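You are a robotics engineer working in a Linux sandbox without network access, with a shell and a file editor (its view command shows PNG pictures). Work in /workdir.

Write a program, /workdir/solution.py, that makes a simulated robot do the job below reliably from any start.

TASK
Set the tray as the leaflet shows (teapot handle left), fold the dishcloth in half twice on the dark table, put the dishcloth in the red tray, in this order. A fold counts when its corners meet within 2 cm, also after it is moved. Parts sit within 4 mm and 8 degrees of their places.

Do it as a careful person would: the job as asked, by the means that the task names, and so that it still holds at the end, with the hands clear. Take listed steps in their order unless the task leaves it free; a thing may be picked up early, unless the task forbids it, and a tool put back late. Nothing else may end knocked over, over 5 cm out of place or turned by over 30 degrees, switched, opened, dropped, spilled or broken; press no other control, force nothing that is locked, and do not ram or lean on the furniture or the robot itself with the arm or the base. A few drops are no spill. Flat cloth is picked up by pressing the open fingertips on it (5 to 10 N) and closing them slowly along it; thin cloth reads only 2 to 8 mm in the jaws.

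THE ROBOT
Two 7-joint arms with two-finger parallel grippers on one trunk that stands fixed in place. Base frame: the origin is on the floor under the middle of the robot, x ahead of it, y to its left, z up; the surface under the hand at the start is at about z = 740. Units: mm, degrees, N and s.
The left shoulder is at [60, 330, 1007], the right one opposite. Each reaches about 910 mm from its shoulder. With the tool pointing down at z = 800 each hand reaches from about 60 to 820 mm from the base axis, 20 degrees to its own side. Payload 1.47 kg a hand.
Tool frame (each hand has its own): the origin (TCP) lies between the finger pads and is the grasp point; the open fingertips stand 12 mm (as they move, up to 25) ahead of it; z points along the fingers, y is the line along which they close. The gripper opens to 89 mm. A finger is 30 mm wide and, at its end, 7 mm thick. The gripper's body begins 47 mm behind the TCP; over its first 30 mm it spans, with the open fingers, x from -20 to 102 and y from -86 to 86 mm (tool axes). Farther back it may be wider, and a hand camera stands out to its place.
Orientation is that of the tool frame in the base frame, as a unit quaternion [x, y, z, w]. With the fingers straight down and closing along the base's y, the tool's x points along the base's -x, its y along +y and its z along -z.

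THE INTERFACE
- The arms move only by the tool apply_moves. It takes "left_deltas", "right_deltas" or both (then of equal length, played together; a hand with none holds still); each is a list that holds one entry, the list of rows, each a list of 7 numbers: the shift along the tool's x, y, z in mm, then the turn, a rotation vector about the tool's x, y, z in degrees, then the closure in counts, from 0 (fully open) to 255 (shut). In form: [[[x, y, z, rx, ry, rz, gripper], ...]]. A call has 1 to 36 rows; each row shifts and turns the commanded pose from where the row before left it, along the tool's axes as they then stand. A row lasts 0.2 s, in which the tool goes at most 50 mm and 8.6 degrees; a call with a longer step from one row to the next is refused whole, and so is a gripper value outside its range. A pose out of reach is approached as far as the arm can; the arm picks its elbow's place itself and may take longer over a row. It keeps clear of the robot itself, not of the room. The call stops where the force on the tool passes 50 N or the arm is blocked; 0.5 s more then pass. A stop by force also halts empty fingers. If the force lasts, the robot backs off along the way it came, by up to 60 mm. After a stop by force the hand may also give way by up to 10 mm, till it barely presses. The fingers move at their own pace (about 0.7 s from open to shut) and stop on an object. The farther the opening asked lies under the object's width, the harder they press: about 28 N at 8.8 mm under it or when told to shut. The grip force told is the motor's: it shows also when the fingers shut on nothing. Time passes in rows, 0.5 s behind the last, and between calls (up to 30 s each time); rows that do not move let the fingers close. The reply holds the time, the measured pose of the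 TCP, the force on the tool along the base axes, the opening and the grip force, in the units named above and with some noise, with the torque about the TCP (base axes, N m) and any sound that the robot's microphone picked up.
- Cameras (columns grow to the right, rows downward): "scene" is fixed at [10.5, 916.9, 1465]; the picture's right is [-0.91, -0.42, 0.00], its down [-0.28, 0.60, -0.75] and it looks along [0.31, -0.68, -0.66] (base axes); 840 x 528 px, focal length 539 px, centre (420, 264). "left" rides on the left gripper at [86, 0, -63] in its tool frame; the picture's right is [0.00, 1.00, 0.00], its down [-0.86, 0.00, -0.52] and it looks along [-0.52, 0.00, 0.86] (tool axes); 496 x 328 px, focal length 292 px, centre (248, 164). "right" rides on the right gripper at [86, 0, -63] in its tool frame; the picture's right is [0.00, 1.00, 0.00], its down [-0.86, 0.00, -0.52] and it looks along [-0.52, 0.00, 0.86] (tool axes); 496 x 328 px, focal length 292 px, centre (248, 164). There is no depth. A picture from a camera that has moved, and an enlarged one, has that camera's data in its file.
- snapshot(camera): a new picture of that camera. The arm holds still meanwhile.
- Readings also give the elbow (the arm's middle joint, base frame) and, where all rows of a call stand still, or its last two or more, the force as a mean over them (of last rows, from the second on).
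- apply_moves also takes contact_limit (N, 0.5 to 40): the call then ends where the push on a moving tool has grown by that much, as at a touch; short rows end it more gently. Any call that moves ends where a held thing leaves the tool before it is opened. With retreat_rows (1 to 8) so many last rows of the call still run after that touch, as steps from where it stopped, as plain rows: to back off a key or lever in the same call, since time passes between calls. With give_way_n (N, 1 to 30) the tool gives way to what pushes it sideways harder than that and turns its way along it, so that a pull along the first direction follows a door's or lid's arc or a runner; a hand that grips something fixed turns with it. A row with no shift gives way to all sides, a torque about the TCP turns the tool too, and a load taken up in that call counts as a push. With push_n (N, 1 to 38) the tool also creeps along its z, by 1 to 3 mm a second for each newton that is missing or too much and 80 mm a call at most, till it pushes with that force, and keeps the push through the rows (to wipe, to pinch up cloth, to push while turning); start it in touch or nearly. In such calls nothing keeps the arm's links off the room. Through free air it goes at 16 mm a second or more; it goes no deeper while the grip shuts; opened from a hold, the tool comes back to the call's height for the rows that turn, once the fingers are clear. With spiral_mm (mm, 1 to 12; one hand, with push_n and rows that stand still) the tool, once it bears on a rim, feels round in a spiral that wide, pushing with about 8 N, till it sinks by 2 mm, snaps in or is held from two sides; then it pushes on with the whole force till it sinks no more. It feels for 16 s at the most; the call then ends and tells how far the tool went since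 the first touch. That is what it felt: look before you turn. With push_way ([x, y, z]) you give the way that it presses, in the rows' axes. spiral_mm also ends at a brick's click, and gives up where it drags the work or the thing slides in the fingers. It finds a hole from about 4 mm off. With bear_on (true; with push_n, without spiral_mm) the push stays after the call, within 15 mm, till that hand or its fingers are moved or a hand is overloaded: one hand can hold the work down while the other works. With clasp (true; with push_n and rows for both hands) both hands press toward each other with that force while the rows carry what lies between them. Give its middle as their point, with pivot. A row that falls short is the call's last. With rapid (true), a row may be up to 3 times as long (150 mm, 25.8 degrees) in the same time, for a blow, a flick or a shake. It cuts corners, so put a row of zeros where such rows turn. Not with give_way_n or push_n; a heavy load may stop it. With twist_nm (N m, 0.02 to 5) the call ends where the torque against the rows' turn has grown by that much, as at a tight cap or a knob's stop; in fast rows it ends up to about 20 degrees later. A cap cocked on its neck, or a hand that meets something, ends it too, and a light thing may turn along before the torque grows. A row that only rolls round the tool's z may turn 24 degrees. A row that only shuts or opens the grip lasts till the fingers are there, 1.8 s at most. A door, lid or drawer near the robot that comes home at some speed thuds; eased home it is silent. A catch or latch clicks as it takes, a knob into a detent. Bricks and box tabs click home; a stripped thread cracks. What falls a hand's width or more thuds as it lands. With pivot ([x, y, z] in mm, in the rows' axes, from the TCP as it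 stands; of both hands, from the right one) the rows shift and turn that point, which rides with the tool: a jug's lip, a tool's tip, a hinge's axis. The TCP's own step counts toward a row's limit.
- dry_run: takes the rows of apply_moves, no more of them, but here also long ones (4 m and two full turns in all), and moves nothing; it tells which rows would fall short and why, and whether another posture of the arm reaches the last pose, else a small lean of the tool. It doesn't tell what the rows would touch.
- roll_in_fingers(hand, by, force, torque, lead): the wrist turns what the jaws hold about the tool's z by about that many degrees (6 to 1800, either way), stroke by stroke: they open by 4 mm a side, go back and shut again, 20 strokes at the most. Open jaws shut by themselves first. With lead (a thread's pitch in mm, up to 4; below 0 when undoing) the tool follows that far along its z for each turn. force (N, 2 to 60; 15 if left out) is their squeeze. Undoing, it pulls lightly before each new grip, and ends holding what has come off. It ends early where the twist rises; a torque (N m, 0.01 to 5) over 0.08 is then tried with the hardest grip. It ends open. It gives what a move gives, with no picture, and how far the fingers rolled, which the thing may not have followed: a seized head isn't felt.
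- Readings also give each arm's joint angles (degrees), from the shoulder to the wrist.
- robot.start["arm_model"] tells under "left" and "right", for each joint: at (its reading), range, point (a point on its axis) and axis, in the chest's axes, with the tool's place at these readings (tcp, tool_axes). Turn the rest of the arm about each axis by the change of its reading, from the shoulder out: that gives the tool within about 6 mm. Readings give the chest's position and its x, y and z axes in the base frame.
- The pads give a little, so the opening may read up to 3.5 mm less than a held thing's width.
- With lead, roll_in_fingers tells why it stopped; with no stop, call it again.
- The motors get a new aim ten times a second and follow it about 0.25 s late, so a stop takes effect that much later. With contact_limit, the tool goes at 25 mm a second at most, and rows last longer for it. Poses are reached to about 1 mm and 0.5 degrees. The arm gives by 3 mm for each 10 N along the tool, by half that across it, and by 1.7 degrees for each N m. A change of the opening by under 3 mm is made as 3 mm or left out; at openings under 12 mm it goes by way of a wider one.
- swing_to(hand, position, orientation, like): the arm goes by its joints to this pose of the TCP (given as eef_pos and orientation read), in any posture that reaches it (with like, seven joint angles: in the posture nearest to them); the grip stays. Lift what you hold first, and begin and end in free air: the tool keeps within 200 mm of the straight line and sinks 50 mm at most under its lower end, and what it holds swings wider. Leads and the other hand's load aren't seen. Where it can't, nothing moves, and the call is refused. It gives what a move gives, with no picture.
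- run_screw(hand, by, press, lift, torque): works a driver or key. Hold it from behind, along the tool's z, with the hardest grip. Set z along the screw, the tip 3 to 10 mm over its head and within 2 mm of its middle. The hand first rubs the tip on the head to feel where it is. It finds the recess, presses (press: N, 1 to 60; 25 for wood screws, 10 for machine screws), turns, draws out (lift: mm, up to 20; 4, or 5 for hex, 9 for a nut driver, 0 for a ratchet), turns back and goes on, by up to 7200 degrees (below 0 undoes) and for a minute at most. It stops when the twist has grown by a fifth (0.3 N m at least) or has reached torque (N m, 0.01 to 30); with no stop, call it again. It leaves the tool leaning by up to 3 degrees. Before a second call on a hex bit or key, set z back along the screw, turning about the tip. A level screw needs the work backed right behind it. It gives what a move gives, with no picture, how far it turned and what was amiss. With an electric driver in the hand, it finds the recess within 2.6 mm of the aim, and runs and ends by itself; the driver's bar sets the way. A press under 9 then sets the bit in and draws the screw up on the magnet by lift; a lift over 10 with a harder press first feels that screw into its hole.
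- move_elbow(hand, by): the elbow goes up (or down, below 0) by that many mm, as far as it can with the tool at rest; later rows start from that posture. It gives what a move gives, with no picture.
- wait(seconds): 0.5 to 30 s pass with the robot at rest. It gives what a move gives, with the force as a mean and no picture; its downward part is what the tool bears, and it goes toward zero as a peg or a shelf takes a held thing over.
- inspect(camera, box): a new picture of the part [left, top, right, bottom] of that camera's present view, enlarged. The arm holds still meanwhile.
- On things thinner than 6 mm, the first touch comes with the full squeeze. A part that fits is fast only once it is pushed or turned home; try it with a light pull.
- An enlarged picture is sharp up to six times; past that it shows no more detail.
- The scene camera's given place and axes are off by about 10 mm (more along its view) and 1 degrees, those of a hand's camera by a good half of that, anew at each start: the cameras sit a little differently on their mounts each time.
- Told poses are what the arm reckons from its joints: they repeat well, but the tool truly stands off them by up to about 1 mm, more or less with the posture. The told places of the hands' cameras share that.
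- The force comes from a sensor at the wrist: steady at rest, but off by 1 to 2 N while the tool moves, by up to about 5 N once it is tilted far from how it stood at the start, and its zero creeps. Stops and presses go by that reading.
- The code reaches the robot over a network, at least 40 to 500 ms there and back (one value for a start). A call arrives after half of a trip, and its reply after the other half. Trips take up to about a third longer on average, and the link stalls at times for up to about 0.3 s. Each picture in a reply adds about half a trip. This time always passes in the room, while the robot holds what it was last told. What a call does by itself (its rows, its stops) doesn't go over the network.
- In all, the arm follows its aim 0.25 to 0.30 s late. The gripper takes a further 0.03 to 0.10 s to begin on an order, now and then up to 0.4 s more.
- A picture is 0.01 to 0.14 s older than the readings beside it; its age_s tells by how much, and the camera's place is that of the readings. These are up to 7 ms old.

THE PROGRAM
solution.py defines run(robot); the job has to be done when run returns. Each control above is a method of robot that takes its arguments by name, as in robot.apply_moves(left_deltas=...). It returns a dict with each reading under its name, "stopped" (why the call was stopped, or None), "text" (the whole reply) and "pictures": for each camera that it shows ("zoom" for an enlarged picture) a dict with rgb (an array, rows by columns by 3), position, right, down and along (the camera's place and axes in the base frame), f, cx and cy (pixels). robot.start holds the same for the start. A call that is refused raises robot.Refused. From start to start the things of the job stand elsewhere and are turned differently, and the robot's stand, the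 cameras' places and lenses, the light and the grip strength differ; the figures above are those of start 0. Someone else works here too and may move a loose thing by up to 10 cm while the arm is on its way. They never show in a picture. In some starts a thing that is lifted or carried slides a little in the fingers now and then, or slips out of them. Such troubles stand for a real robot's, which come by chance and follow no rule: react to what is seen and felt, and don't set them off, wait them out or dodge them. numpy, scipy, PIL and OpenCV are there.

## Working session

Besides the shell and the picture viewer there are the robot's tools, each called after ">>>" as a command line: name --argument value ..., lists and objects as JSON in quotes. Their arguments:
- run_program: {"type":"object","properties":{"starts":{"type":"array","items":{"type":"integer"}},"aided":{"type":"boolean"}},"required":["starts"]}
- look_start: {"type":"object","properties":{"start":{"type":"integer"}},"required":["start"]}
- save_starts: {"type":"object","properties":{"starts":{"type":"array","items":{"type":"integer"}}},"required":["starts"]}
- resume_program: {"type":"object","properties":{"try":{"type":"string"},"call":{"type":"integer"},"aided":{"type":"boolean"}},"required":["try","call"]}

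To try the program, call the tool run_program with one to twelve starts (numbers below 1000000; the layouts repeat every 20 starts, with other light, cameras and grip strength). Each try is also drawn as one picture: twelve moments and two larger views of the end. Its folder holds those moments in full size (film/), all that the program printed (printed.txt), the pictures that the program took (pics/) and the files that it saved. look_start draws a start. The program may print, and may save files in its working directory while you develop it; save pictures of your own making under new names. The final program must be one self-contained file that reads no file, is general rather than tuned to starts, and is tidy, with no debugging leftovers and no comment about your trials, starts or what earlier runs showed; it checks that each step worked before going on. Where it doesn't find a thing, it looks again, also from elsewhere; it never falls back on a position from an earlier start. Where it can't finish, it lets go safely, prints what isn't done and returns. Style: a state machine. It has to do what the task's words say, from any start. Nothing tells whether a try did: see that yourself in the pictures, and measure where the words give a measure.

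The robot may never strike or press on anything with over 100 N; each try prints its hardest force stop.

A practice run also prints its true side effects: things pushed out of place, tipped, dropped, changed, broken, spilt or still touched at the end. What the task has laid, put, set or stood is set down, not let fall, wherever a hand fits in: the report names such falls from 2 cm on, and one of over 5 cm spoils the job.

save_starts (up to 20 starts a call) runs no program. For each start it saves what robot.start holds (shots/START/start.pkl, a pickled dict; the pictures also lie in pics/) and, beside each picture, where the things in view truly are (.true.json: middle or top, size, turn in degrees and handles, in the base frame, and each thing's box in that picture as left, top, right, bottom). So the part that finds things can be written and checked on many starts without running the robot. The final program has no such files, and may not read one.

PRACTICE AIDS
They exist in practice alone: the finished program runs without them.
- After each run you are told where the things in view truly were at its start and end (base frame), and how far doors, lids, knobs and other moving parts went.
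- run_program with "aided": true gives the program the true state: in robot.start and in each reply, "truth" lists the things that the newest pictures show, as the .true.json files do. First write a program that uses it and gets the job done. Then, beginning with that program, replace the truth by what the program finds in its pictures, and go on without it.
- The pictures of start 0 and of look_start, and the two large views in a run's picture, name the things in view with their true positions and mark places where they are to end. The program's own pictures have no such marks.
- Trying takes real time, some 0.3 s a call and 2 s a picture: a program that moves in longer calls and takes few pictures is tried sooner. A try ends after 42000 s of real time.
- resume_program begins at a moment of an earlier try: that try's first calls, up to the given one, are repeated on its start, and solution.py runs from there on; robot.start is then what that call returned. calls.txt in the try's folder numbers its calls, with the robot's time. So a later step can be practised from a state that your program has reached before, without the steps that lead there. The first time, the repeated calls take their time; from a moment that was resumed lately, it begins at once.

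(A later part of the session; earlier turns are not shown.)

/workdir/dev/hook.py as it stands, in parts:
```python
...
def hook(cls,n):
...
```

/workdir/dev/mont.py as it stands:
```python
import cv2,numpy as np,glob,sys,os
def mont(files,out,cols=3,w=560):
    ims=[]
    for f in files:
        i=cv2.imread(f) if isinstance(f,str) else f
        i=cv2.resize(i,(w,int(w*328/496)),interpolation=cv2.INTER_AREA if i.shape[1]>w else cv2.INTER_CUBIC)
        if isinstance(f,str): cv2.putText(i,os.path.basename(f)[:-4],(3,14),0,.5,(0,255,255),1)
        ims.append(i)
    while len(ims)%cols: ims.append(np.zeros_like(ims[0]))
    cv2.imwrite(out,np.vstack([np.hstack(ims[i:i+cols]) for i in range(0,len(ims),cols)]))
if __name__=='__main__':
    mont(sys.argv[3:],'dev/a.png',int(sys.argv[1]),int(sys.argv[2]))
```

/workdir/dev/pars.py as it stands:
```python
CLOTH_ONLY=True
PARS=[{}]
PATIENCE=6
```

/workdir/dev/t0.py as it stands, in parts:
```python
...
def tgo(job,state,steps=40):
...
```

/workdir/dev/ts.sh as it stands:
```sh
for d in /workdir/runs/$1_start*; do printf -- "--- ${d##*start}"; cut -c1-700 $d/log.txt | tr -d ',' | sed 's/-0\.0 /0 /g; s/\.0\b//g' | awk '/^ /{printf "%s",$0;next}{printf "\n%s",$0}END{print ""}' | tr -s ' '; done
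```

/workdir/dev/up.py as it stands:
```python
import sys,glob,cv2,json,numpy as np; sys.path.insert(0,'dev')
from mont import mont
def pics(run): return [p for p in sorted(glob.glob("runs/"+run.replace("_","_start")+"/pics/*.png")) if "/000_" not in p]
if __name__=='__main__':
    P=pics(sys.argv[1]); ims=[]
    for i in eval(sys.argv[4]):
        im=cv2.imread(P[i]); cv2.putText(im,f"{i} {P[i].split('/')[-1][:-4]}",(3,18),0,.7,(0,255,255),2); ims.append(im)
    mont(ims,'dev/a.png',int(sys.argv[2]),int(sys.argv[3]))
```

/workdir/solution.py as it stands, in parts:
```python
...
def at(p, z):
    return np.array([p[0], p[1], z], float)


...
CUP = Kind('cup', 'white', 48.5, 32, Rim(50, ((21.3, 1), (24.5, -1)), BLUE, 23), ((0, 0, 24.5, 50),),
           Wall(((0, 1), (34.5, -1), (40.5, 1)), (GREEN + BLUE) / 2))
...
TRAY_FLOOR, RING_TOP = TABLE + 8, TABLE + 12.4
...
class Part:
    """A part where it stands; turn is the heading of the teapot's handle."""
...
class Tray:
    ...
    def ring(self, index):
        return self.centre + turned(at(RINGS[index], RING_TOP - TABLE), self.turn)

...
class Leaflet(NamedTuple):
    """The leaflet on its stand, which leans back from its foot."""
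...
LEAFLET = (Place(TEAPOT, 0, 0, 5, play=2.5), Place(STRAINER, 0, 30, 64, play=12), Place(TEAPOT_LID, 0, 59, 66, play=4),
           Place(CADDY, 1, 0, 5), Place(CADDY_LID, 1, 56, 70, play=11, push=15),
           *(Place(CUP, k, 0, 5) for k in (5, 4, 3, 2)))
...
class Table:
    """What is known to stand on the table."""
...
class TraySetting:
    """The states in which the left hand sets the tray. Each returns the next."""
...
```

>>> run_program --starts '[53,54,60,61,62,63,64,65,67,68,69,72]' --aided true

```text
start 53: the program ran to its end; ended at 550 s after 226 calls; force stops 0; side effects: none; picture: runs/181_start53/film.png
truly, at the start (base frame, mm): clay teapot middle [390.0, 189.0, 772.0], turned 8.0 degrees; tea strainer middle [340.0, 51.0, 758.0], turned 86.0 degrees; teapot lid middle [352.0, -31.0, 756.0], turned 77.0 degrees; green tea caddy middle [459.0, 329.0, 775.0], turned 45.0 degrees; caddy lid middle [443.0, -57.0, 750.0], turned 99.0 degrees; tasting cup middle [448.0, 44.0, 765.0], turned -40.0 degrees; tasting cup middle [720.0, 437.0, 765.0], turned 57.0 degrees; tasting cup middle [565.0, 303.0, 765.0], turned 85.0 degrees; tasting cup middle [360.0, 340.0, 765.0], turned -176.0 degrees; dishcloth middle [511.0, -225.0, 741.0], its own corners [[339.0, -79.0, 741.0], [333.0, -352.0, 741.0], [676.0, -365.0, 741.0], [681.0, -92.0, 742.0]], 100% lying open; dark table top [630.0, -100.0, 740.0], turned -90.0 degrees; towel basket top [500.0, -500.0, 745.0], turned -90.0 degrees; bamboo tea tray middle [585.0, 125.0, 748.0], turned -90.0 degrees; red tray middle [500.0, -500.0, 755.0], turned -90.0 degrees; tea tray leaflet middle [807.0, 31.0, 873.0], turned -84.0 degrees
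truly, at the end (base frame, mm): clay teapot middle [390.0, 189.0, 772.0], turned 8.0 degrees; tea strainer middle [326.0, 90.0, 758.0], turned 84.0 degrees; teapot lid middle [330.0, 37.0, 756.0], turned 70.0 degrees; green tea caddy middle [459.0, 329.0, 775.0], turned 45.0 degrees; caddy lid middle [459.0, -36.0, 750.0], turned 106.0 degrees; tasting cup middle [448.0, 44.0, 765.0], turned -40.0 degrees; tasting cup middle [720.0, 437.0, 765.0], turned 57.0 degrees; tasting cup middle [565.0, 303.0, 765.0], turned 85.0 degrees; tasting cup middle [360.0, 340.0, 765.0], turned -176.0 degrees; dishcloth middle [495.0, -488.0, 749.0], its own corners [[416.0, -411.0, 749.0], [430.0, -421.0, 765.0], [429.0, -448.0, 751.0], [420.0, -416.0, 747.0]], 28% lying open; dark table top [630.0, -100.0, 740.0], turned -90.0 degrees; towel basket top [500.0, -500.0, 745.0], turned -90.0 degrees; red tray middle [500.0, -500.0, 755.0], turned -90.0 degrees; orange offer flag middle [580.0, 700.0, 773.0], turned -90.0 degrees; red end cap middle [500.0, 740.0, 753.0], turned 90.0 degrees; bamboo tea tray middle [585.0, 125.0, 748.0], turned -90.0 degrees
take_stack: the fingers did not get all plies of the folded dishcloth
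take_stack: the dishcloth is not where it was
take_stack: the dishcloth is not where it was
take_stack: the fingers did not get all plies of the folded dishcloth
take_stack: the fingers did not get all plies of the folded dishcloth
take_stack: the dishcloth is not where it was
Not done: the second fold's corners do not meet.

start 54: the program ran to its end; ended at 399 s after 176 calls; force stops 0; side effects: none; picture: runs/181_start54/film.png
truly, at the start (base frame, mm): clay teapot middle [271.0, 303.0, 772.0], turned 4.0 degrees; tea strainer middle [247.0, 175.0, 758.0], turned 94.0 degrees; teapot lid middle [251.0, 65.0, 756.0], turned 104.0 degrees; green tea caddy middle [336.0, 170.0, 775.0], turned 93.0 degrees; caddy lid middle [352.0, 73.0, 750.0], turned 79.0 degrees; tasting cup middle [304.0, 457.0, 765.0], turned 5.0 degrees; tasting cup middle [396.0, 458.0, 765.0], turned 99.0 degrees; tasting cup middle [493.0, 534.0, 765.0], turned 172.0 degrees; tasting cup middle [624.0, 448.0, 765.0], turned 69.0 degrees; dishcloth middle [389.0, -141.0, 741.0], its own corners [[216.0, 5.0, 741.0], [211.0, -268.0, 741.0], [554.0, -279.0, 741.0], [559.0, -6.0, 742.0]], 100% lying open; dark table top [530.0, 0.0, 740.0], turned -90.0 degrees; bamboo tea tray middle [485.0, 225.0, 748.0], turned -90.0 degrees; tea tray leaflet middle [719.0, 121.0, 873.0], turned -100.0 degrees; red tray middle [400.0, -400.0, 755.0], turned -90.0 degrees
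truly, at the end (base frame, mm): clay teapot middle [271.0, 303.0, 772.0], turned 4.0 degrees; tea strainer middle [247.0, 175.0, 758.0], turned 94.0 degrees; teapot lid middle [251.0, 65.0, 756.0], turned 104.0 degrees; green tea caddy middle [336.0, 170.0, 775.0], turned 93.0 degrees; caddy lid middle [352.0, 73.0, 750.0], turned 79.0 degrees; tasting cup middle [304.0, 457.0, 765.0], turned 5.0 degrees; tasting cup middle [396.0, 458.0, 765.0], turned 99.0 degrees; tasting cup middle [493.0, 534.0, 765.0], turned 172.0 degrees; tasting cup middle [624.0, 448.0, 765.0], turned 69.0 degrees; dishcloth middle [399.0, -401.0, 749.0], its own corners [[316.0, -331.0, 748.0], [314.0, -336.0, 753.0], [321.0, -346.0, 752.0], [326.0, -337.0, 746.0]], 28% lying open; dark table top [530.0, 0.0, 740.0], turned -90.0 degrees; towel basket top [400.0, -400.0, 745.0], turned -90.0 degrees; red tray middle [400.0, -400.0, 755.0], turned -90.0 degrees; bamboo tea tray middle [485.0, 225.0, 748.0], turned -90.0 degrees
Done.

start 60: the program ran to its end; ended at 297 s after 128 calls; force stops 0; side effects: none; picture: runs/181_start60/film.png
truly, at the start (base frame, mm): clay teapot middle [306.0, 307.0, 772.0], turned 4.0 degrees; tea strainer middle [249.0, 138.0, 758.0], turned 90.0 degrees; teapot lid middle [247.0, 55.0, 756.0], turned 78.0 degrees; green tea caddy middle [328.0, 168.0, 775.0], turned 87.0 degrees; caddy lid middle [338.0, 66.0, 750.0], turned 70.0 degrees; tasting cup middle [541.0, 437.0, 765.0], turned 134.0 degrees; tasting cup middle [255.0, 472.0, 765.0], turned -59.0 degrees; tasting cup middle [371.0, 447.0, 765.0], turned 74.0 degrees; tasting cup middle [432.0, 537.0, 765.0], turned -119.0 degrees; dishcloth middle [378.0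, -133.0, 741.0], its own corners [[205.0, 13.0, 741.0], [200.0, -261.0, 741.0], [543.0, -273.0, 741.0], [548.0, 1.0, 742.0]], 100% lying open; dark table top [530.0, 0.0, 740.0], turned -90.0 degrees; red end cap middle [400.0, 785.0, 753.0], turned 90.0 degrees; bamboo tea tray middle [485.0, 225.0, 748.0], turned -90.0 degrees; tea tray leaflet middle [755.0, 148.0, 873.0], turned -90.0 degrees; red end cap middle [400.0, 840.0, 753.0], turned 90.0 degrees; orange offer flag middle [480.0, 800.0, 773.0], turned -90.0 degrees
truly, at the end (base frame, mm): clay teapot middle [306.0, 307.0, 772.0], turned 4.0 degrees; tea strainer middle [249.0, 138.0, 758.0], turned 90.0 degrees; teapot lid middle [247.0, 55.0, 756.0], turned 78.0 degrees; green tea caddy middle [328.0, 168.0, 775.0], turned 87.0 degrees; caddy lid middle [349.0, 100.0, 750.0], turned 71.0 degrees; tasting cup middle [541.0, 437.0, 765.0], turned 134.0 degrees; tasting cup middle [255.0, 472.0, 765.0], turned -59.0 degrees; tasting cup middle [371.0, 447.0, 765.0], turned 74.0 degrees; tasting cup middle [432.0, 537.0, 765.0], turned -119.0 degrees; dishcloth middle [402.0, -400.0, 749.0], its own corners [[317.0, -331.0, 748.0], [321.0, -333.0, 755.0], [325.0, -342.0, 756.0], [327.0, -336.0, 746.0]], 27% lying open; dark table top [530.0, 0.0, 740.0], turned -90.0 degrees; towel basket top [400.0, -400.0, 745.0], turned -90.0 degrees; red tray middle [400.0, -400.0, 755.0], turned -90.0 degrees; bamboo tea tray middle [485.0, 225.0, 748.0], turned -90.0 degrees
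Done.

start 61: the program ran to its end; ended at 274 s after 125 calls; force stops 0; side effects: none; picture: runs/181_start61/film.png
truly, at the start (base frame, mm): clay teapot middle [367.0, 294.0, 772.0], turned 1.0 degrees; tea strainer middle [361.0, 162.0, 758.0], turned 104.0 degrees; teapot lid middle [327.0, 77.0, 756.0], turned 90.0 degrees; green tea caddy middle [452.0, 164.0, 775.0], turned 94.0 degrees; caddy lid middle [431.0, 60.0, 750.0], turned 97.0 degrees; tasting cup middle [380.0, 542.0, 765.0], turned 46.0 degrees; tasting cup middle [772.0, 397.0, 765.0], turned 54.0 degrees; tasting cup middle [527.0, 416.0, 765.0], turned 47.0 degrees; tasting cup middle [376.0, 451.0, 765.0], turned -14.0 degrees; dishcloth middle [466.0, -130.0, 741.0], its own corners [[286.0, 7.0, 741.0], [295.0, -266.0, 741.0], [638.0, -261.0, 741.0], [629.0, 12.0, 742.0]], 100% lying open; dark table top [630.0, 0.0, 740.0], turned -90.0 degrees; towel basket top [500.0, -400.0, 745.0], turned -90.0 degrees; bamboo tea tray middle [585.0, 225.0, 748.0], turned -90.0 degrees; tea tray leaflet middle [824.0, 121.0, 873.0], turned -94.0 degrees
truly, at the end (base frame, mm): clay teapot middle [367.0, 294.0, 772.0], turned 1.0 degrees; tea strainer middle [361.0, 162.0, 758.0], turned 104.0 degrees; teapot lid middle [327.0, 77.0, 756.0], turned 90.0 degrees; green tea caddy middle [452.0, 164.0, 775.0], turned 94.0 degrees; caddy lid middle [430.0, 61.0, 750.0], turned 97.0 degrees; tasting cup middle [380.0, 542.0, 765.0], turned 46.0 degrees; tasting cup middle [772.0, 397.0, 765.0], turned 54.0 degrees; tasting cup middle [527.0, 416.0, 765.0], turned 47.0 degrees; tasting cup middle [376.0, 451.0, 765.0], turned -14.0 degrees; dishcloth middle [501.0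, -403.0, 749.0], its own corners [[414.0, -337.0, 748.0], [422.0, -339.0, 752.0], [421.0, -348.0, 753.0], [425.0, -340.0, 746.0]], 28% lying open; towel basket top [500.0, -400.0, 745.0], turned -90.0 degrees; red tray middle [500.0, -400.0, 755.0], turned -90.0 degrees; bamboo tea tray middle [585.0, 225.0, 748.0], turned -90.0 degrees
Done.

start 62: the program ran to its end; ended at 376 s after 165 calls; force stops 0; side effects: none; picture: runs/181_start62/film.png
truly, at the start (base frame, mm): clay teapot middle [375.0, 211.0, 772.0], turned -2.0 degrees; tea strainer middle [344.0, 62.0, 758.0], turned 84.0 degrees; teapot lid middle [353.0, -33.0, 756.0], turned 116.0 degrees; green tea caddy middle [441.0, 55.0, 775.0], turned 96.0 degrees; caddy lid middle [507.0, -53.0, 750.0], turned 87.0 degrees; tasting cup middle [590.0, 319.0, 765.0], turned 133.0 degrees; tasting cup middle [591.0, 432.0, 765.0], turned -9.0 degrees; tasting cup middle [502.0, 367.0, 765.0], turned 27.0 degrees; tasting cup middle [339.0, 375.0, 765.0], turned -117.0 degrees; dishcloth middle [491.0, -248.0, 741.0], its own corners [[317.0, -104.0, 741.0], [314.0, -377.0, 741.0], [657.0, -386.0, 741.0], [660.0, -112.0, 742.0]], 100% lying open; dark table top [630.0, -100.0, 740.0], turned -90.0 degrees; towel basket top [500.0, -500.0, 745.0], turned -90.0 degrees; bamboo tea tray middle [585.0, 125.0, 748.0], turned -90.0 degrees; tea tray leaflet middle [826.0, 163.0, 873.0], turned -94.0 degrees; red tray middle [500.0, -500.0, 755.0], turned -90.0 degrees
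truly, at the end (base frame, mm): clay teapot middle [375.0, 211.0, 772.0], turned -2.0 degrees; tea strainer middle [344.0, 62.0, 758.0], turned 84.0 degrees; teapot lid middle [352.0, 8.0, 756.0], turned 115.0 degrees; green tea caddy middle [441.0, 55.0, 775.0], turned 96.0 degrees; tasting cup middle [590.0, 319.0, 765.0], turned 133.0 degrees; tasting cup middle [591.0, 432.0, 765.0], turned -9.0 degrees; tasting cup middle [502.0, 367.0, 765.0], turned 27.0 degrees; tasting cup middle [339.0, 375.0, 765.0], turned -117.0 degrees; dishcloth middle [505.0, -501.0, 750.0], its own corners [[417.0, -438.0, 748.0], [432.0, -433.0, 752.0], [429.0, -448.0, 751.0], [427.0, -445.0, 746.0]], 28% lying open; towel basket top [500.0, -500.0, 745.0], turned -90.0 degrees; red tray middle [500.0, -500.0, 755.0], turned -90.0 degrees; bamboo tea tray middle [585.0, 125.0, 748.0], turned -90.0 degrees
Done.

start 63: the program ran to its end; ended at 260 s after 130 calls; force stops 0; side effects: none; picture: runs/181_start63/film.png
truly, at the start (base frame, mm): clay teapot middle [342.0, 243.0, 772.0], turned 0.0 degrees; tea strainer middle [280.0, 109.0, 758.0], turned 87.0 degrees; teapot lid middle [292.0, 17.0, 756.0], turned 76.0 degrees; green tea caddy middle [379.0, 102.0, 775.0], turned -90.0 degrees; caddy lid middle [397.0, 20.0, 750.0], turned 89.0 degrees; tasting cup middle [560.0, 429.0, 765.0], turned 93.0 degrees; tasting cup middle [354.0, 486.0, 765.0], turned -78.0 degrees; tasting cup middle [367.0, 405.0, 765.0], turned -51.0 degrees; tasting cup middle [637.0, 383.0, 765.0], turned -152.0 degrees; dishcloth middle [498.0, -189.0, 741.0], its own corners [[325.0, -43.0, 741.0], [320.0, -317.0, 741.0], [663.0, -329.0, 741.0], [668.0, -55.0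, 742.0]], 100% lying open; dark table top [580.0, -50.0, 740.0], turned -90.0 degrees; towel basket top [450.0, -450.0, 745.0], turned -90.0 degrees; bamboo tea tray middle [535.0, 175.0, 748.0], turned -90.0 degrees; tea tray leaflet middle [799.0, 195.0, 873.0], turned -89.0 degrees; red tray middle [450.0, -450.0, 755.0], turned -90.0 degrees
truly, at the end (base frame, mm): clay teapot middle [342.0, 243.0, 772.0], turned 0.0 degrees; tea strainer middle [280.0, 109.0, 758.0], turned 87.0 degrees; teapot lid middle [292.0, 17.0, 756.0], turned 76.0 degrees; green tea caddy middle [379.0, 102.0, 775.0], turned -90.0 degrees; caddy lid middle [397.0, 20.0, 750.0], turned 89.0 degrees; tasting cup middle [560.0, 429.0, 765.0], turned 93.0 degrees; tasting cup middle [354.0, 486.0, 765.0], turned -78.0 degrees; tasting cup middle [367.0, 405.0, 765.0], turned -51.0 degrees; tasting cup middle [637.0, 383.0, 765.0], turned -152.0 degrees; dishcloth middle [449.0, -450.0, 749.0], its own corners [[364.0, -381.0, 748.0], [370.0, -384.0, 751.0], [369.0, -396.0, 752.0], [373.0, -387.0, 746.0]], 28% lying open; dark table top [580.0, -50.0, 740.0], turned -90.0 degrees; towel basket top [450.0, -450.0, 745.0], turned -90.0 degrees; red tray middle [450.0, -450.0, 755.0], turned -90.0 degrees; bamboo tea tray middle [535.0, 175.0, 748.0], turned -90.0 degrees
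Done.

start 64: the program ran to its end; ended at 265 s after 128 calls; force stops 0; side effects: none; picture: runs/181_start64/film.png
truly, at the start (base frame, mm): clay teapot middle [306.0, 282.0, 772.0], turned 1.0 degrees; tea strainer middle [260.0, 161.0, 758.0], turned 88.0 degrees; teapot lid middle [259.0, 69.0, 756.0], turned 83.0 degrees; green tea caddy middle [342.0, 138.0, 775.0], turned 87.0 degrees; caddy lid middle [339.0, 51.0, 750.0], turned 96.0 degrees; tasting cup middle [383.0, 508.0, 765.0], turned -138.0 degrees; tasting cup middle [430.0, 422.0, 765.0], turned 107.0 degrees; tasting cup middle [284.0, 417.0, 765.0], turned 106.0 degrees; tasting cup middle [510.0, 487.0, 765.0], turned 70.0 degrees; dishcloth middle [372.0, -136.0, 741.0], its own corners [[195.0, 4.0, 741.0], [198.0, -269.0, 741.0], [541.0, -270.0, 741.0], [537.0, 3.0, 742.0]], 100% lying open; dark table top [530.0, 0.0, 740.0], turned -90.0 degrees; towel basket top [400.0, -400.0, 745.0], turned -90.0 degrees; bamboo tea tray middle [485.0, 225.0, 748.0], turned -90.0 degrees; tea tray leaflet middle [685.0, 293.0, 873.0], turned -90.0 degrees; red tray middle [400.0, -400.0, 755.0], turned -90.0 degrees
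truly, at the end (base frame, mm): clay teapot middle [306.0, 282.0, 772.0], turned 1.0 degrees; tea strainer middle [260.0, 161.0, 758.0], turned 88.0 degrees; teapot lid middle [259.0, 69.0, 756.0], turned 83.0 degrees; green tea caddy middle [342.0, 138.0, 775.0], turned 87.0 degrees; caddy lid middle [339.0, 74.0, 750.0], turned 101.0 degrees; tasting cup middle [383.0, 508.0, 765.0], turned -138.0 degrees; tasting cup middle [430.0, 422.0, 765.0], turned 107.0 degrees; tasting cup middle [284.0, 417.0, 765.0], turned 106.0 degrees; tasting cup middle [510.0, 487.0, 765.0], turned 70.0 degrees; dishcloth middle [402.0, -402.0, 749.0], its own corners [[320.0, -330.0, 748.0], [321.0, -335.0, 755.0], [322.0, -343.0, 754.0], [329.0, -335.0, 746.0]], 27% lying open; dark table top [530.0, 0.0, 740.0], turned -90.0 degrees; towel basket top [400.0, -400.0, 745.0], turned -90.0 degrees; red tray middle [400.0, -400.0, 755.0], turned -90.0 degrees; bamboo tea tray middle [485.0, 225.0, 748.0], turned -90.0 degrees; tea tray leaflet middle [685.0, 293.0, 873.0], turned -90.0 degrees
Done.

start 65: the program ran to its end; ended at 556 s after 238 calls; force stops 0; side effects: none; picture: runs/181_start65/film.png
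truly, at the start (base frame, mm): clay teapot middle [386.0, 216.0, 772.0], turned -7.0 degrees; tea strainer middle [338.0, 55.0, 758.0], turned 78.0 degrees; teapot lid middle [352.0, -30.0, 756.0], turned 93.0 degrees; green tea caddy middle [577.0, -61.0, 775.0], turned 97.0 degrees; caddy lid middle [438.0, 27.0, 750.0], turned 71.0 degrees; tasting cup middle [504.0, 313.0, 765.0], turned 44.0 degrees; tasting cup middle [345.0, 347.0, 765.0], turned 137.0 degrees; tasting cup middle [607.0, 304.0, 765.0], turned -170.0 degrees; tasting cup middle [635.0, 379.0, 765.0], turned -80.0 degrees; dishcloth middle [478.0, -240.0, 741.0], its own corners [[303.0, -96.0, 741.0], [302.0, -369.0, 741.0], [645.0, -377.0, 741.0], [646.0, -103.0, 742.0]], 100% lying open; dark table top [630.0, -100.0, 740.0], turned -90.0 degrees; towel basket top [500.0, -500.0, 745.0], turned -90.0 degrees; bamboo tea tray middle [585.0, 125.0, 748.0], turned -90.0 degrees; red tray middle [500.0, -500.0, 755.0], turned -90.0 degrees; tea tray leaflet middle [850.0, 77.0, 873.0], turned -89.0 degrees
truly, at the end (base frame, mm): clay teapot middle [386.0, 216.0, 772.0], turned -7.0 degrees; tea strainer middle [338.0, 55.0, 758.0], turned 78.0 degrees; teapot lid middle [351.0, -8.0, 756.0], turned 90.0 degrees; green tea caddy middle [577.0, -61.0, 775.0], turned 97.0 degrees; caddy lid middle [436.0, 32.0, 750.0], turned 71.0 degrees; tasting cup middle [504.0, 313.0, 765.0], turned 44.0 degrees; tasting cup middle [345.0, 347.0, 765.0], turned 137.0 degrees; tasting cup middle [607.0, 304.0, 765.0], turned -170.0 degrees; tasting cup middle [635.0, 379.0, 765.0], turned -80.0 degrees; dishcloth middle [398.0, -65.0, 747.0], its own corners [[294.0, -27.0, 743.0], [306.0, -22.0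, 759.0], [341.0, -40.0, 786.0], [302.0, -48.0, 741.0]], 26% lying open; dark table top [630.0, -100.0, 740.0], turned -90.0 degrees; towel basket top [500.0, -500.0, 745.0], turned -90.0 degrees; red tray middle [500.0, -500.0, 755.0], turned -90.0 degrees; red end cap middle [500.0, 685.0, 753.0], turned 90.0 degrees; orange offer flag middle [580.0, 700.0, 773.0], turned -90.0 degrees; red end cap middle [500.0, 740.0, 753.0], turned 90.0 degrees
take_edge: the fingers did not get both plies of the dishcloth
take_edge: the fingers did not get both plies of the dishcloth
check_stack: the dishcloth was not seen whole
assess: the dishcloth was not seen whole
check_stack: the dishcloth was not seen whole
assess: the dishcloth was not seen whole
check_stack: the dishcloth was not seen whole
Not done: the second fold's corners do not meet; the dishcloth is not in the red tray.

start 67: the program ran to its end; ended at 285 s after 134 calls; force stops 0; side effects: none; picture: runs/181_start67/film.png
truly, at the start (base frame, mm): clay teapot middle [389.0, 343.0, 772.0], turned -6.0 degrees; tea strainer middle [338.0, 209.0, 758.0], turned 98.0 degrees; teapot lid middle [331.0, 126.0, 756.0], turned 94.0 degrees; green tea caddy middle [435.0, 199.0, 775.0], turned 83.0 degrees; caddy lid middle [452.0, 122.0, 750.0], turned 83.0 degrees; tasting cup middle [645.0, 489.0, 765.0], turned 62.0 degrees; tasting cup middle [624.0, 588.0, 765.0], turned 146.0 degrees; tasting cup middle [429.0, 483.0, 765.0], turned -67.0 degrees; tasting cup middle [451.0, 575.0, 765.0], turned -150.0 degrees; dishcloth middle [532.0, -86.0, 741.0], its own corners [[365.0, 67.0, 741.0], [349.0, -206.0, 741.0], [691.0, -232.0, 741.0], [707.0, 41.0, 742.0]], 100% lying open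; dark table top [630.0, 50.0, 740.0], turned -90.0 degrees; towel basket top [500.0, -350.0, 745.0], turned -90.0 degrees; bamboo tea tray middle [585.0, 275.0, 748.0], turned -90.0 degrees; red tray middle [500.0, -350.0, 755.0], turned -90.0 degrees
truly, at the end (base frame, mm): clay teapot middle [389.0, 343.0, 772.0], turned -6.0 degrees; tea strainer middle [338.0, 209.0, 758.0], turned 98.0 degrees; teapot lid middle [331.0, 126.0, 756.0], turned 94.0 degrees; green tea caddy middle [435.0, 199.0, 775.0], turned 83.0 degrees; caddy lid middle [452.0, 122.0, 750.0], turned 83.0 degrees; tasting cup middle [645.0, 489.0, 765.0], turned 62.0 degrees; tasting cup middle [624.0, 588.0, 765.0], turned 146.0 degrees; tasting cup middle [429.0, 483.0, 765.0], turned -67.0 degrees; tasting cup middle [451.0, 575.0, 765.0], turned -150.0 degrees; dishcloth middle [502.0, -349.0, 749.0], its own corners [[414.0, -282.0, 748.0], [424.0, -283.0, 749.0], [426.0, -292.0, 751.0], [425.0, -286.0, 746.0]], 27% lying open; towel basket top [500.0, -350.0, 745.0], turned -90.0 degrees; red tray middle [500.0, -350.0, 755.0], turned -90.0 degrees; bamboo tea tray middle [585.0, 275.0, 748.0], turned -90.0 degrees
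Done.

start 68: the program ran to its end; ended at 265 s after 125 calls; force stops 0; side effects: none; picture: runs/181_start68/film.png
truly, at the start (base frame, mm): clay teapot middle [324.0, 327.0, 772.0], turned -3.0 degrees; tea strainer middle [302.0, 192.0, 758.0], turned 75.0 degrees; teapot lid middle [299.0, 106.0, 756.0], turned 96.0 degrees; green tea caddy middle [401.0, 210.0, 775.0], turned 91.0 degrees; caddy lid middle [417.0, 93.0, 750.0], turned -84.0 degrees; tasting cup middle [323.0, 465.0, 765.0], turned 72.0 degrees; tasting cup middle [492.0, 542.0, 765.0], turned -27.0 degrees; tasting cup middle [629.0, 555.0, 765.0], turned 134.0 degrees; tasting cup middle [429.0, 456.0, 765.0], turned -8.0 degrees; dishcloth middle [425.0, -88.0, 741.0], its own corners [[251.0, 57.0, 741.0], [248.0, -217.0, 741.0], [591.0, -227.0, 741.0], [594.0, 47.0, 742.0]], 100% lying open; dark table top [580.0, 50.0, 740.0], turned -90.0 degrees; towel basket top [450.0, -350.0, 745.0], turned -90.0 degrees; bamboo tea tray middle [535.0, 275.0, 748.0], turned -90.0 degrees; tea tray leaflet middle [762.0, 263.0, 873.0], turned -84.0 degrees; red tray middle [450.0, -350.0, 755.0], turned -90.0 degrees
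truly, at the end (base frame, mm): clay teapot middle [324.0, 327.0, 772.0], turned -3.0 degrees; tea strainer middle [302.0, 192.0, 758.0], turned 75.0 degrees; teapot lid middle [299.0, 106.0, 756.0], turned 96.0 degrees; green tea caddy middle [401.0, 210.0, 775.0], turned 91.0 degrees; caddy lid middle [417.0, 95.0, 750.0], turned -83.0 degrees; tasting cup middle [323.0, 465.0, 765.0], turned 72.0 degrees; tasting cup middle [492.0, 542.0, 765.0], turned -27.0 degrees; tasting cup middle [629.0, 555.0, 765.0], turned 134.0 degrees; tasting cup middle [429.0, 456.0, 765.0], turned -8.0 degrees; dishcloth middle [448.0, -353.0, 749.0], its own corners [[360.0, -288.0, 748.0], [366.0, -291.0, 751.0], [366.0, -299.0, 752.0], [369.0, -294.0, 746.0]], 28% lying open; dark table top [580.0, 50.0, 740.0], turned -90.0 degrees; towel basket top [450.0, -350.0, 745.0], turned -90.0 degrees; red tray middle [450.0, -350.0, 755.0], turned -90.0 degrees; bamboo tea tray middle [535.0, 275.0, 748.0], turned -90.0 degrees; tea tray leaflet middle [762.0, 263.0, 873.0], turned -84.0 degrees
Done.

start 69: the program ran to its end; ended at 318 s after 149 calls; force stops 0; side effects: none; picture: runs/181_start69/film.png
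truly, at the start (base frame, mm): clay teapot middle [340.0, 283.0, 772.0], turned -3.0 degrees; tea strainer middle [321.0, 150.0, 758.0], turned 110.0 degrees; teapot lid middle [314.0, 62.0, 756.0], turned 93.0 degrees; green tea caddy middle [405.0, 152.0, 775.0], turned 87.0 degrees; caddy lid middle [400.0, 66.0, 750.0], turned 94.0 degrees; tasting cup middle [390.0, 400.0, 765.0], turned 94.0 degrees; tasting cup middle [598.0, 442.0, 765.0], turned -101.0 degrees; tasting cup middle [514.0, 423.0, 765.0], turned -13.0 degrees; tasting cup middle [469.0, 545.0, 765.0], turned -31.0 degrees; dishcloth middle [436.0, -135.0, 741.0], its own corners [[254.0, 0.0, 741.0], [266.0, -273.0, 741.0], [609.0, -264.0, 741.0], [597.0, 9.0, 742.0]], 100% lying open; dark table top [580.0, 0.0, 740.0], turned -90.0 degrees; towel basket top [450.0, -400.0, 745.0], turned -90.0 degrees; bamboo tea tray middle [535.0, 225.0, 748.0], turned -90.0 degrees; red tray middle [450.0, -400.0, 755.0], turned -90.0 degrees; tea tray leaflet middle [794.0, 179.0, 873.0], turned -96.0 degrees
truly, at the end (base frame, mm): clay teapot middle [340.0, 283.0, 772.0], turned -3.0 degrees; tea strainer middle [321.0, 150.0, 758.0], turned 110.0 degrees; teapot lid middle [313.0, 63.0, 756.0], turned 93.0 degrees; green tea caddy middle [405.0, 152.0, 775.0], turned 87.0 degrees; caddy lid middle [400.0, 66.0, 750.0], turned 94.0 degrees; tasting cup middle [390.0, 400.0, 765.0], turned 94.0 degrees; tasting cup middle [598.0, 442.0, 765.0], turned -101.0 degrees; tasting cup middle [514.0, 423.0, 765.0], turned -13.0 degrees; tasting cup middle [469.0, 545.0, 765.0], turned -31.0 degrees; dishcloth middle [448.0, -400.0, 749.0], its own corners [[364.0, -331.0, 748.0], [365.0, -335.0,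 755.0], [371.0, -342.0, 754.0], [372.0, -337.0, 746.0]], 28% lying open; dark table top [580.0, 0.0, 740.0], turned -90.0 degrees; towel basket top [450.0, -400.0, 745.0], turned -90.0 degrees; red tray middle [450.0, -400.0, 755.0], turned -90.0 degrees; bamboo tea tray middle [535.0, 225.0, 748.0], turned -90.0 degrees
Done.

start 72: the program ran to its end; ended at 295 s after 129 calls; force stops 0; side effects: none; picture: runs/181_start72/film.png
truly, at the start (base frame, mm): clay teapot middle [309.0, 374.0, 772.0], turned -1.0 degrees; tea strainer middle [246.0, 189.0, 758.0], turned 69.0 degrees; teapot lid middle [267.0, 101.0, 756.0], turned 89.0 degrees; green tea caddy middle [342.0, 191.0, 775.0], turned 100.0 degrees; caddy lid middle [350.0, 109.0, 750.0], turned 85.0 degrees; tasting cup middle [265.0, 505.0, 765.0], turned 41.0 degrees; tasting cup middle [435.0, 468.0, 765.0], turned 103.0 degrees; tasting cup middle [453.0, 573.0, 765.0], turned -117.0 degrees; tasting cup middle [639.0, 484.0, 765.0], turned 52.0 degrees; dishcloth middle [370.0, -79.0, 741.0], its own corners [[199.0, 69.0, 741.0], [191.0, -205.0, 741.0], [533.0, -221.0, 741.0], [541.0, 53.0, 742.0]], 100% lying open; dark table top [530.0, 50.0, 740.0], turned -90.0 degrees; towel basket top [400.0, -350.0, 745.0], turned -90.0 degrees; bamboo tea tray middle [485.0, 275.0, 748.0], turned -90.0 degrees; tea tray leaflet middle [752.0, 202.0, 873.0], turned -87.0 degrees; red tray middle [400.0, -350.0, 755.0], turned -90.0 degrees
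truly, at the end (base frame, mm): clay teapot middle [309.0, 374.0, 772.0], turned -1.0 degrees; tea strainer middle [246.0, 189.0, 758.0], turned 69.0 degrees; teapot lid middle [267.0, 101.0, 756.0], turned 89.0 degrees; green tea caddy middle [342.0, 191.0, 775.0], turned 100.0 degrees; caddy lid middle [352.0, 126.0, 750.0], turned 85.0 degrees; tasting cup middle [265.0, 505.0, 765.0], turned 41.0 degrees; tasting cup middle [435.0, 468.0, 765.0], turned 103.0 degrees; tasting cup middle [453.0, 573.0, 765.0], turned -117.0 degrees; tasting cup middle [639.0, 484.0, 765.0], turned 52.0 degrees; dishcloth middle [402.0, -352.0, 749.0], its own corners [[326.0, -280.0, 748.0], [327.0, -283.0, 753.0], [326.0, -292.0, 753.0], [331.0, -286.0, 746.0]], 26% lying open; dark table top [530.0, 50.0, 740.0], turned -90.0 degrees; towel basket top [400.0, -350.0, 745.0], turned -90.0 degrees; bamboo tea tray middle [485.0, 275.0, 748.0], turned -90.0 degrees; red tray middle [400.0, -350.0, 755.0], turned -90.0 degrees; tea tray leaflet middle [752.0, 202.0, 873.0], turned -87.0 degrees
Done.
```

```bash
cd /workdir && R=$(ls runs | tail -1 | cut -c1-3); echo $R; sh dev/ts.sh $R
```

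```text
181
--- 53
e1 [-7 2 -1 -2] [175 287] w 8.4 13.6 sh 0 cr -20 -5 -3 -4 -2 / 5 -8 4 2 4 down(-7 -2) 12 -34 -16|17 -34 -20|10 -1 -11
STACK 12 -9 1|3 -20 -3|4 -9 -13 max 20 20 sz 172 156 st -6 20 gap 24
STACK(3 7) 0 -3 14|12 -21 5|2 -8 -2 max 24 24 sz 172 149 st -8 22 gap 24 THIN 0
TROUBLE take_stack the fingers did not get all plies of the folded dishcloth 276 pic 33 44 34.3 [172.4 148.9]
STACK(-3 0) 1 -9 17|13 -20 6|3 -8 -2 max 24 23 sz 173 149 st -8 17 gap 20
TROUBLE take_stack the dishcloth is not where it was 291 pic 36 44 33.7 [172.6 149.1]
STACK(0 0) 1 -9 17|13 -20 6|3 -8 -2 max 24 23 sz 173 147 st -8 17 gap 20
TROUBLE take_stack the dishcloth is not where it was 333 pic 43 88.4 34.1 [172.6 146.7]
STACK(0 0) 1 -9 17|13 -20 6|3 -8 -2 max 24 23 sz 173 146 st -8 16 gap 19 THIN 0
TROUBLE take_stack the fingers did not get all plies of the folded dishcloth 393 pic 50 88.4 34.1 [173.2 146]
STACK(-1 2) 4 -16 16|12 -20 6|3 -8 -2 max 24 23 sz 167 145 st 3 18 gap 22 THIN 1.1
TROUBLE take_stack the fingers did not get all plies of the folded dishcloth 425 pic 53 88.4 34.1 [166.8 144.6]
STACK(3 0) 3 -12 16|12 -20 5|3 -8 -3 max 23 23 sz 167 146 st 0 20 gap 21
TROUBLE take_stack the dishcloth is not where it was 439 pic 56 88.4 34.1 [167.4 146]
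STACK(0 0) 3 -12 16|12 -20 5|3 -8 -3 max 23 23 sz 167 146 st 0 20 gap 20 bw 2 laid 13 -11 15|16 -38 5|4 -5 -2
_TRAY(0 1) 14 -10 16|13 -37 2|4 -5 -2 max 39 39 sz 169 155 st -13 5 gap 22
--- 54
e1 [-8 3 -9 5] [177 287] w 6.1 2.9 sh 0 cr -18 -14 -8 -5 / -3 -2 11 14 down(-5 2) 2 -51 19|11 -51 13|10 -4 -2
STACK(0 -1) -5 -2 9|3 -16 4|10 -4 -2 max 18 16 sz 179 145 st -12 18 gap 22
STACK(0 3) -5 -2 7|1 -11 5|10 -4 -2 max 17 15 sz 182 143 st -6 13 gap 20 bw 2.9
STACK(2 -31) -5 -3 6|0 -12 4|10 -4 -2 max 17 15 sz 181 142 st -5 12 gap 18 bw 4
STACK(7 -30) -5 -3 5|-1 -14 4|10 -4 -2 max 16 15 sz 177 146 st -5 12 gap 14 bw 4 laid -3 -4 5|2 -14 6|9 -5 -2
_TRAY(1 0) -2 -5 5|5 -15 4|10 -6 -2 max 16 15 sz 174 143 st -1 14 gap 15
--- 60
e1 [-5 1 -13 3] [179 285] w 7.9 13.7 sh 0 cr -18 -12 -6 -4 -4 -2 / -6 -2 -2 4 8 8 down(2 3) 4 -48 19|9 -48 15|12 -3 -2
STACK(0 -1) 3 1 8|6 -7 9|12 -3 -1 max 13 12 sz 178 142 st -5 12 gap 14 bw 4 laid 5 -3 6|6 -13 12|11 -5 -2
_TRAY(0 -1) 4 -2 7|8 -11 8|10 -5 -2 max 15 13 sz 173 142 st -7 12 gap 15
--- 61
e1 [0 1 -13 0] [178 283] w 6.5 4.7 sh 0 cr -16 -16 -10 -5 -2 / -17 -6 0 2 8 down(-2 2) 4 -45 21|4 -45 14|13 0 -1
STACK(2 2) 6 4 4|6 -5 5|13 0 -1 max 13 13 sz 178 143 st 0 12 gap 13 bw 4.3 laid 5 -3 8|5 -13 8|10 -4 -2
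_TRAY(-1 -1) 8 -2 4|7 -11 5|11 -3 -2 max 13 13 sz 174 139 st -5 11 gap 14
--- 62
e1 [-8 2 -14 3] [183 287] w 6 13.1 sh 1 cr -23 -6 -6 6 / -10 -14 -6 -2 lost 1 3 down(1 -6) 18 -41 6|22 -41 2|13 -3 1
STACK(11 44) 18 -15 20|13 -16 5|12 -7 -2 max 30 23 sz 183 140 st -14 18 gap 25 bw 2.8
STACK(-17 -28) 15 4 8|14 -14 7|11 -7 -1 max 21 19 sz 181 146 st -12 16 gap 21 bw 3.7
STACK(-9 -35) 14 3 8|13 -12 4|11 -7 -1 max 18 17 sz 144 138 st -10 14 gap 53 bw 3.2 laid 14 6 8|15 -8 8|11 -6 -1
_TRAY(1 1) 15 5 4|12 -10 3|10 -7 -2 max 16 15 sz 175 144 st -5 13 gap 16
--- 63
e1 [-7 3 -10 4] [175 284] w 8.1 13.3 sh 0 cr -19 -18 -6 -5 -4 -3 -4 / -16 -6 -2 0 6 6 14 down(0 6) 1 -46 15|6 -46 10|10 -4 -2
STACK(-1 -2) 8 0 5|9 -10 5|11 -4 -2 max 14 13 sz 174 143 st -7 11 gap 14 bw 4.1 laid 5 -4 7|5 -16 7|9 -6 -2
_TRAY(1 0) 6 -3 3|5 -15 4|9 -6 -2 max 16 15 sz 173 143 st -5 15 gap 16
--- 64
e1 [-6 1 -11 2] [178 287] w 8.8 13.3 sh 0 cr -16 -10 -4 -3 -3 -2 / -12 -2 2 3 6 8 down(-1 4) 0 -53 18|5 -53 14|11 -3 -2
STACK(1 -1) -1 -4 6|4 -12 7|11 -2 -2 max 15 12 sz 177 141 st -5 12 gap 14 bw 3.7 laid 1 -5 7|4 -14 9|9 -6 -2
_TRAY(0 -1) 1 -5 7|2 -13 6|9 -5 -2 max 14 13 sz 174 142 st -2 14 gap 15
--- 65
e1 [-18 11 -8 6] [180 291] BAD 3.2 12.8
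TROUBLE take_edge the fingers did not get both plies of the dishcloth 180 pic 21 73.6 74 [179.9 291]
e1 [-28 0 -8 11] [180 281] w 12 3.2 sh 11 BAD 12 3.2
TROUBLE take_edge the fingers did not get both plies of the dishcloth 264 pic 30 73.6 74 [179.8 280.8]
e1 [-41 22 -10 10] [181 283] w 3.6 6.8 sh 0 cr -12 -4 -2 / 4 2 8 down(-2 2) 27 -54 23|54 -82 -1|7 -13 -14
TROUBLE check_stack the dishcloth was not seen whole 391 pic 46 44.4 88.4 [180.9 283.1]
STACK(-32 12) 12 5 16|47 -13 43|8 -21 -2 max 65 48 sz 181 283 st -16 16 gap 279
TROUBLE assess the dishcloth was not seen whole 427 pic 52 88.8 88.4 [179.1 145.4]
TROUBLE check_stack the dishcloth was not seen whole 469 pic 59 88.8 88.4 [177.7 138.5]
STACK(0 0) 12 5 16|47 -13 43|8 -21 -2 max 65 48 sz 178 138 st -37 20 gap 43
TROUBLE assess the dishcloth was not seen whole 506 pic 65 88.8 88.4 [178.4 145]
TROUBLE check_stack the dishcloth was not seen whole 548 pic 72 88.8 88.4 [177.6 139.5]
STACK(0 0) 12 5 16|47 -13 43|8 -21 -2 max 65 48 sz 178 140 st -37 20 gap 42
--- 67
e1 [-5 0 -14 2] [179 284] w 5.2 5.2 sh 0 cr -6 -3 -2 -2 0 0 0 / -6 -2 -1 -2 -2 -3 -2 down(3 3) 4 -63 18|9 -63 13|14 0 -1
STACK(6 14) 8 -1 8|9 -10 7|13 -2 -1 max 15 13 sz 176 141 st -9 11 gap 16 bw 3.6 laid 8 -3 9|8 -10 8|11 -5 -2
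_TRAY(-1 -1) 10 -1 1|12 -10 3|11 -4 -2 max 15 15 sz 174 140 st -12 10 gap 17
--- 68
e1 [-5 2 -11 3] [178 284] w 8.3 5.6 sh 0 cr -17 -14 -8 -3 -4 / -10 -2 1 6 12 down(-2 1) 2 -48 20|6 -48 14|11 -4 -2
STACK(3 -2) 6 3 4|7 -9 5|11 -3 -2 max 12 12 sz 176 142 st -3 15 gap 16 bw 3.2 laid 5 -1 7|6 -11 8|9 -6 -2
_TRAY(1 0) 6 -3 3|6 -11 4|9 -6 -2 max 13 12 sz 174 142 st -6 13 gap 16
--- 69
e1 [-10 4 -10 5] [176 285] w 7.7 13.2 sh 0 cr -20 -18 -10 -4 -4 -4 / -14 -2 1 6 8 12 down(-2 5) 2 -47 18|13 -47 12|10 -4 -2
STACK(-1 -3) -1 -2 8|9 -9 7|10 -4 -2 max 15 12 sz 175 140 st -12 12 gap 18 bw 4.3
STACK(3 -29) -1 -3 7|7 -10 6|10 -5 -2 max 14 12 sz 173 140 st -9 12 gap 16 bw 4.8 laid 1 -4 7|7 -11 8|8 -6 -2
_TRAY(0 -1) 1 -4 7|7 -11 6|8 -6 -2 max 14 13 sz 171 140 st -6 14 gap 16
--- 72
e1 [-4 3 -9 5] [176 283] w 8.5 3.9 sh 0 cr -18 -14 -6 -4 -4 -3 / -11 0 2 7 10 11 down(-2 2) 3 -50 17|7 -50 11|9 -4 -2
STACK(4 2) 2 -2 5|2 -11 7|7 -4 -2 max 13 11 sz 176 140 st -5 8 gap 11 bw 4.8 laid 5 -4 6|5 -12 9|8 -6 -2
_TRAY(8 1) 1 -3 5|0 -12 5|5 -6 -2 max 13 12 sz 173 139 st -1 11 gap 13
```

```bash
cd /workdir && python3 dev/up.py 181_53 4 400 "[15,26,28,29,30,32,33,35,47,49,53,58]"
```

```text
(no output)
```

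View /workdir/dev/a.png

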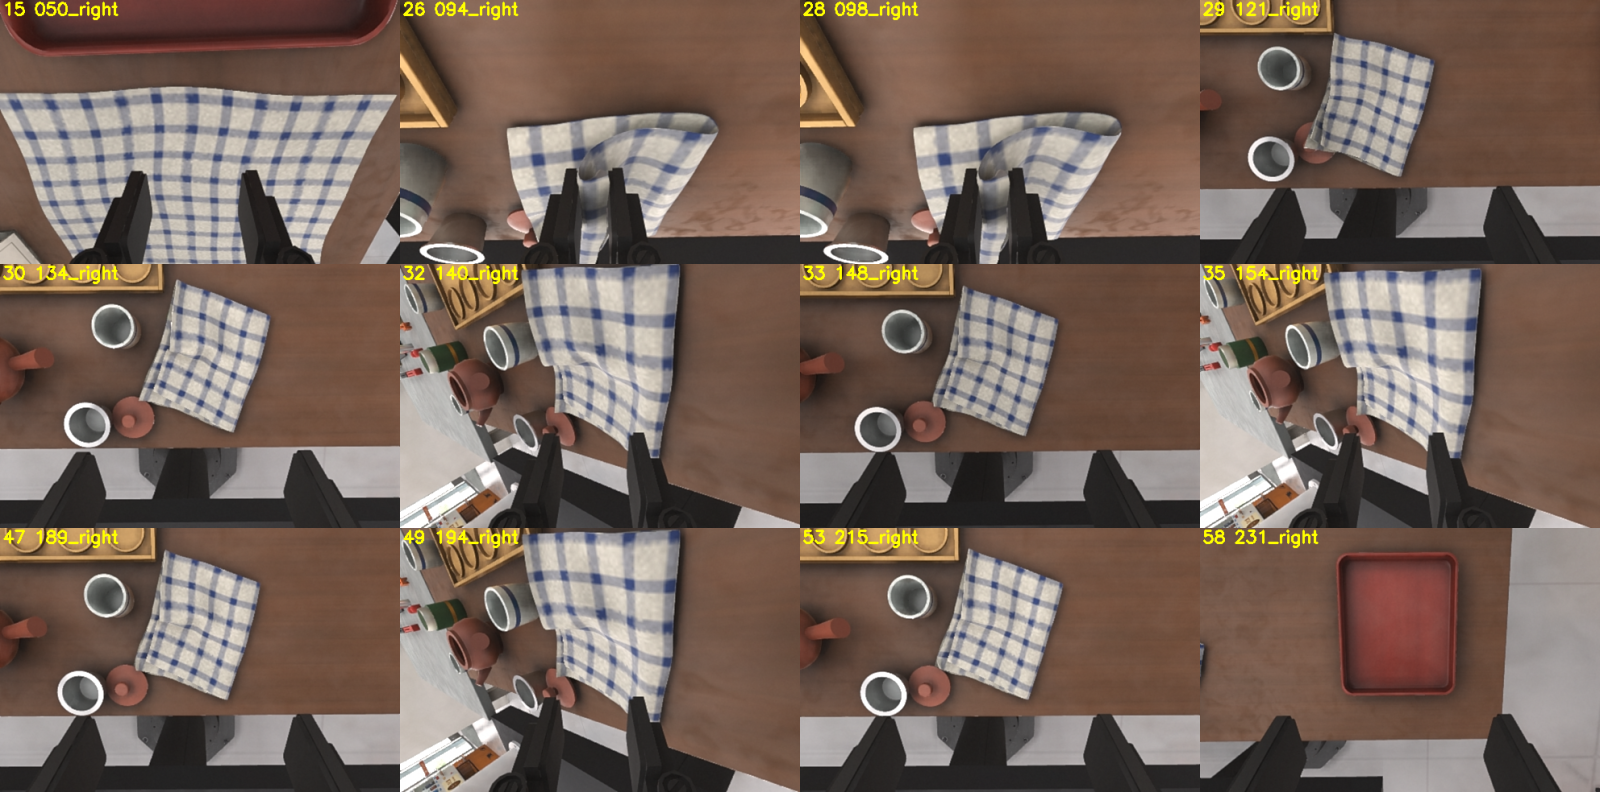

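```bash
cd /workdir && sed -i 's/CLOTH_ONLY=True/CLOTH_ONLY=False/' dev/pars.py; cat dev/t219.sh; cat dev/tt.sh
```

```text
cd /workdir; (cat src/[a-g]_*.py dev/devtools.py dev/pars.py dev/hook.py dev/t0.py; echo "def exp(rig): job=TraySetting(rig,Table(),None); job.lost=np.array([470.,280,740]); job.vacated=[np.array([387.,263,740])]; tgo(job,job.find_tray)") > solution.py; python3 -c "import solution"
cd /workdir; (cat src/[a-g]_*.py dev/devtools.py dev/pars.py dev/hook.py dev/t0.py; printf "RD="; cat dev/rd3.txt; echo; echo "def exp(rig):"; echo "    job=tea_of(rig); L,R=rig.left,rig.right; $1") > solution.py; python3 -c "import solution"
```

```bash
cd /workdir && cat dev/t0.py; cat > dev/t242.sh <<'E'
cd /workdir; (cat src/[a-g]_*.py dev/devtools.py dev/pars.py dev/hook.py dev/t0.py; cat <<'P'
def exp(rig):
    t=Table(); job=TraySetting(rig,t,None); L=rig.left; L.mount=np.array([0.4,3.9,.76,.05,-.05,.76]); L.calibrated=True
    t.tray=Tray(np.array([585.39,125.16,740])); t.leaflet=Leaflet(np.array([731.,169,740]),-4)
    for pl in LEAFLET[:8]: t.parts.append(Part(pl.kind,at(t.tray.ring(pl.ring),TRAY_FLOOR+pl.seat),90,True))
    job.part=t.parts[-1]; job.part.placed=False; t.parts.append(Part(CUP,np.array([339.,375,740]))); job.todo=list(LEAFLET[7:])
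    job.vacated=[np.array([x,y,740.]) for x,y in((375,211),(344,62),(353,-33),(441,55),(507,-53),(590,319),(591,432),(502,367))]
    tgo(job,job.check)
P
) > solution.py; python3 -c "import solution"
E
sh dev/t242.sh
```

```text
def tea_of(rig):
    d=RD[min(RD,key=lambda t:abs(t+1-rig.reply['time_s']))]; t=Table(); t.tray=Tray(at(d['tray'],TABLE)); job=TraySetting(rig,t,None)
    rig.left.mount=np.array(d['mount']); rig.left.calibrated=True; job.vacated=list(np.array(d['spots']))
    for k in range(d['done']): p=job.seat(); p.placed=True; t.parts.append(p); job.todo.pop(0)
    job.lost=rig.left.pose.p; return job
def tilts(rig): return [(t['name'][-6:],np.round(t['centre']).tolist(),t['tilt']) for t in rig.truth or [] if t['name'] in KINDS and t.get('tilt',0)>3]
def tgo(job,state,steps=40):
    n=len(job.todo); bad=0; rig=job.arm.rig; seq=[]
    while state and len(job.todo)==n and bad<2 and len(seq)<steps:
        name=state.__name__; seq.append(name)
        try: state=state()
        except Trouble as e: state=e.remedy or job.recover; bad+=1
        if name=='seek_tipped' and job.tipped: log(name,job.tipped.centre,job.tipped.toward,job.tipped.tilt,tilts(rig))
        if name in('roll_back','park','take_tipped'): rig.left.look(name); log(name,rig.left.width,rig.left.pose.pitch,tilts(rig))
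    log(*[s[:5] for s in seq],'OK' if len(job.todo)<n else 'FAIL')
_ft=find_tipped
def find_tipped(views,kind,*a):
    import time; t=time.process_time(); r=_ft(views,kind,*a); log(' ft',len(views),int(time.process_time()-t),int(100*r[1])); return r
def run(robot):
    import traceback
    rig=Rig(robot); rig.truth=[]; rig.reply=robot.wait(seconds=.5)
    for a in (rig.left,rig.right): a.asked=a.width
    try: exp(rig)
    except Exception: log(traceback.format_exc()[-350:])
    finally: dump()
def lay(job,spot,yaw,w=48.5):
    L=job.arm; L.move(L.pose.shifted(Z*60),pace=15); L.move(*L.route(L.pose,Pose(at(spot,L.pose.p[2]),yaw,L.pose.pitch)),pace=20)
    L.move(replace(L.pose,pitch=L.pose.pitch+52),pace=15); L.move(L.pose.shifted(-Z*90),pace=4,contact_limit=4); L.move(Step(width=80,rows=3),hold=4); L.move(L.pose.shifted(Z*100))
    job.lost=L.pose.p; job.held=None
def until(job,name,steps=30):
    state=job.recover; seq=[]; rig=job.arm.rig; bad=0
    while state.__name__!=name and len(seq)<steps and bad<3:
        n=state.__name__; seq.append(n[:5])
        try: state=state()
        except Trouble as e: log('TR',n,str(e)[:60],rig.left.width); state=e.remedy or job.recover; bad+=1
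        if n=='seek_tipped' and job.tipped: log(n,job.tipped.centre,job.tipped.toward,job.tipped.tilt,tilts(rig))
        if n in('roll_back','park','take_tipped'): rig.left.look(n); log(n,rig.left.width,rig.left.pose.pitch,tilts(rig))
    log(*seq); return state.__name__==name
```

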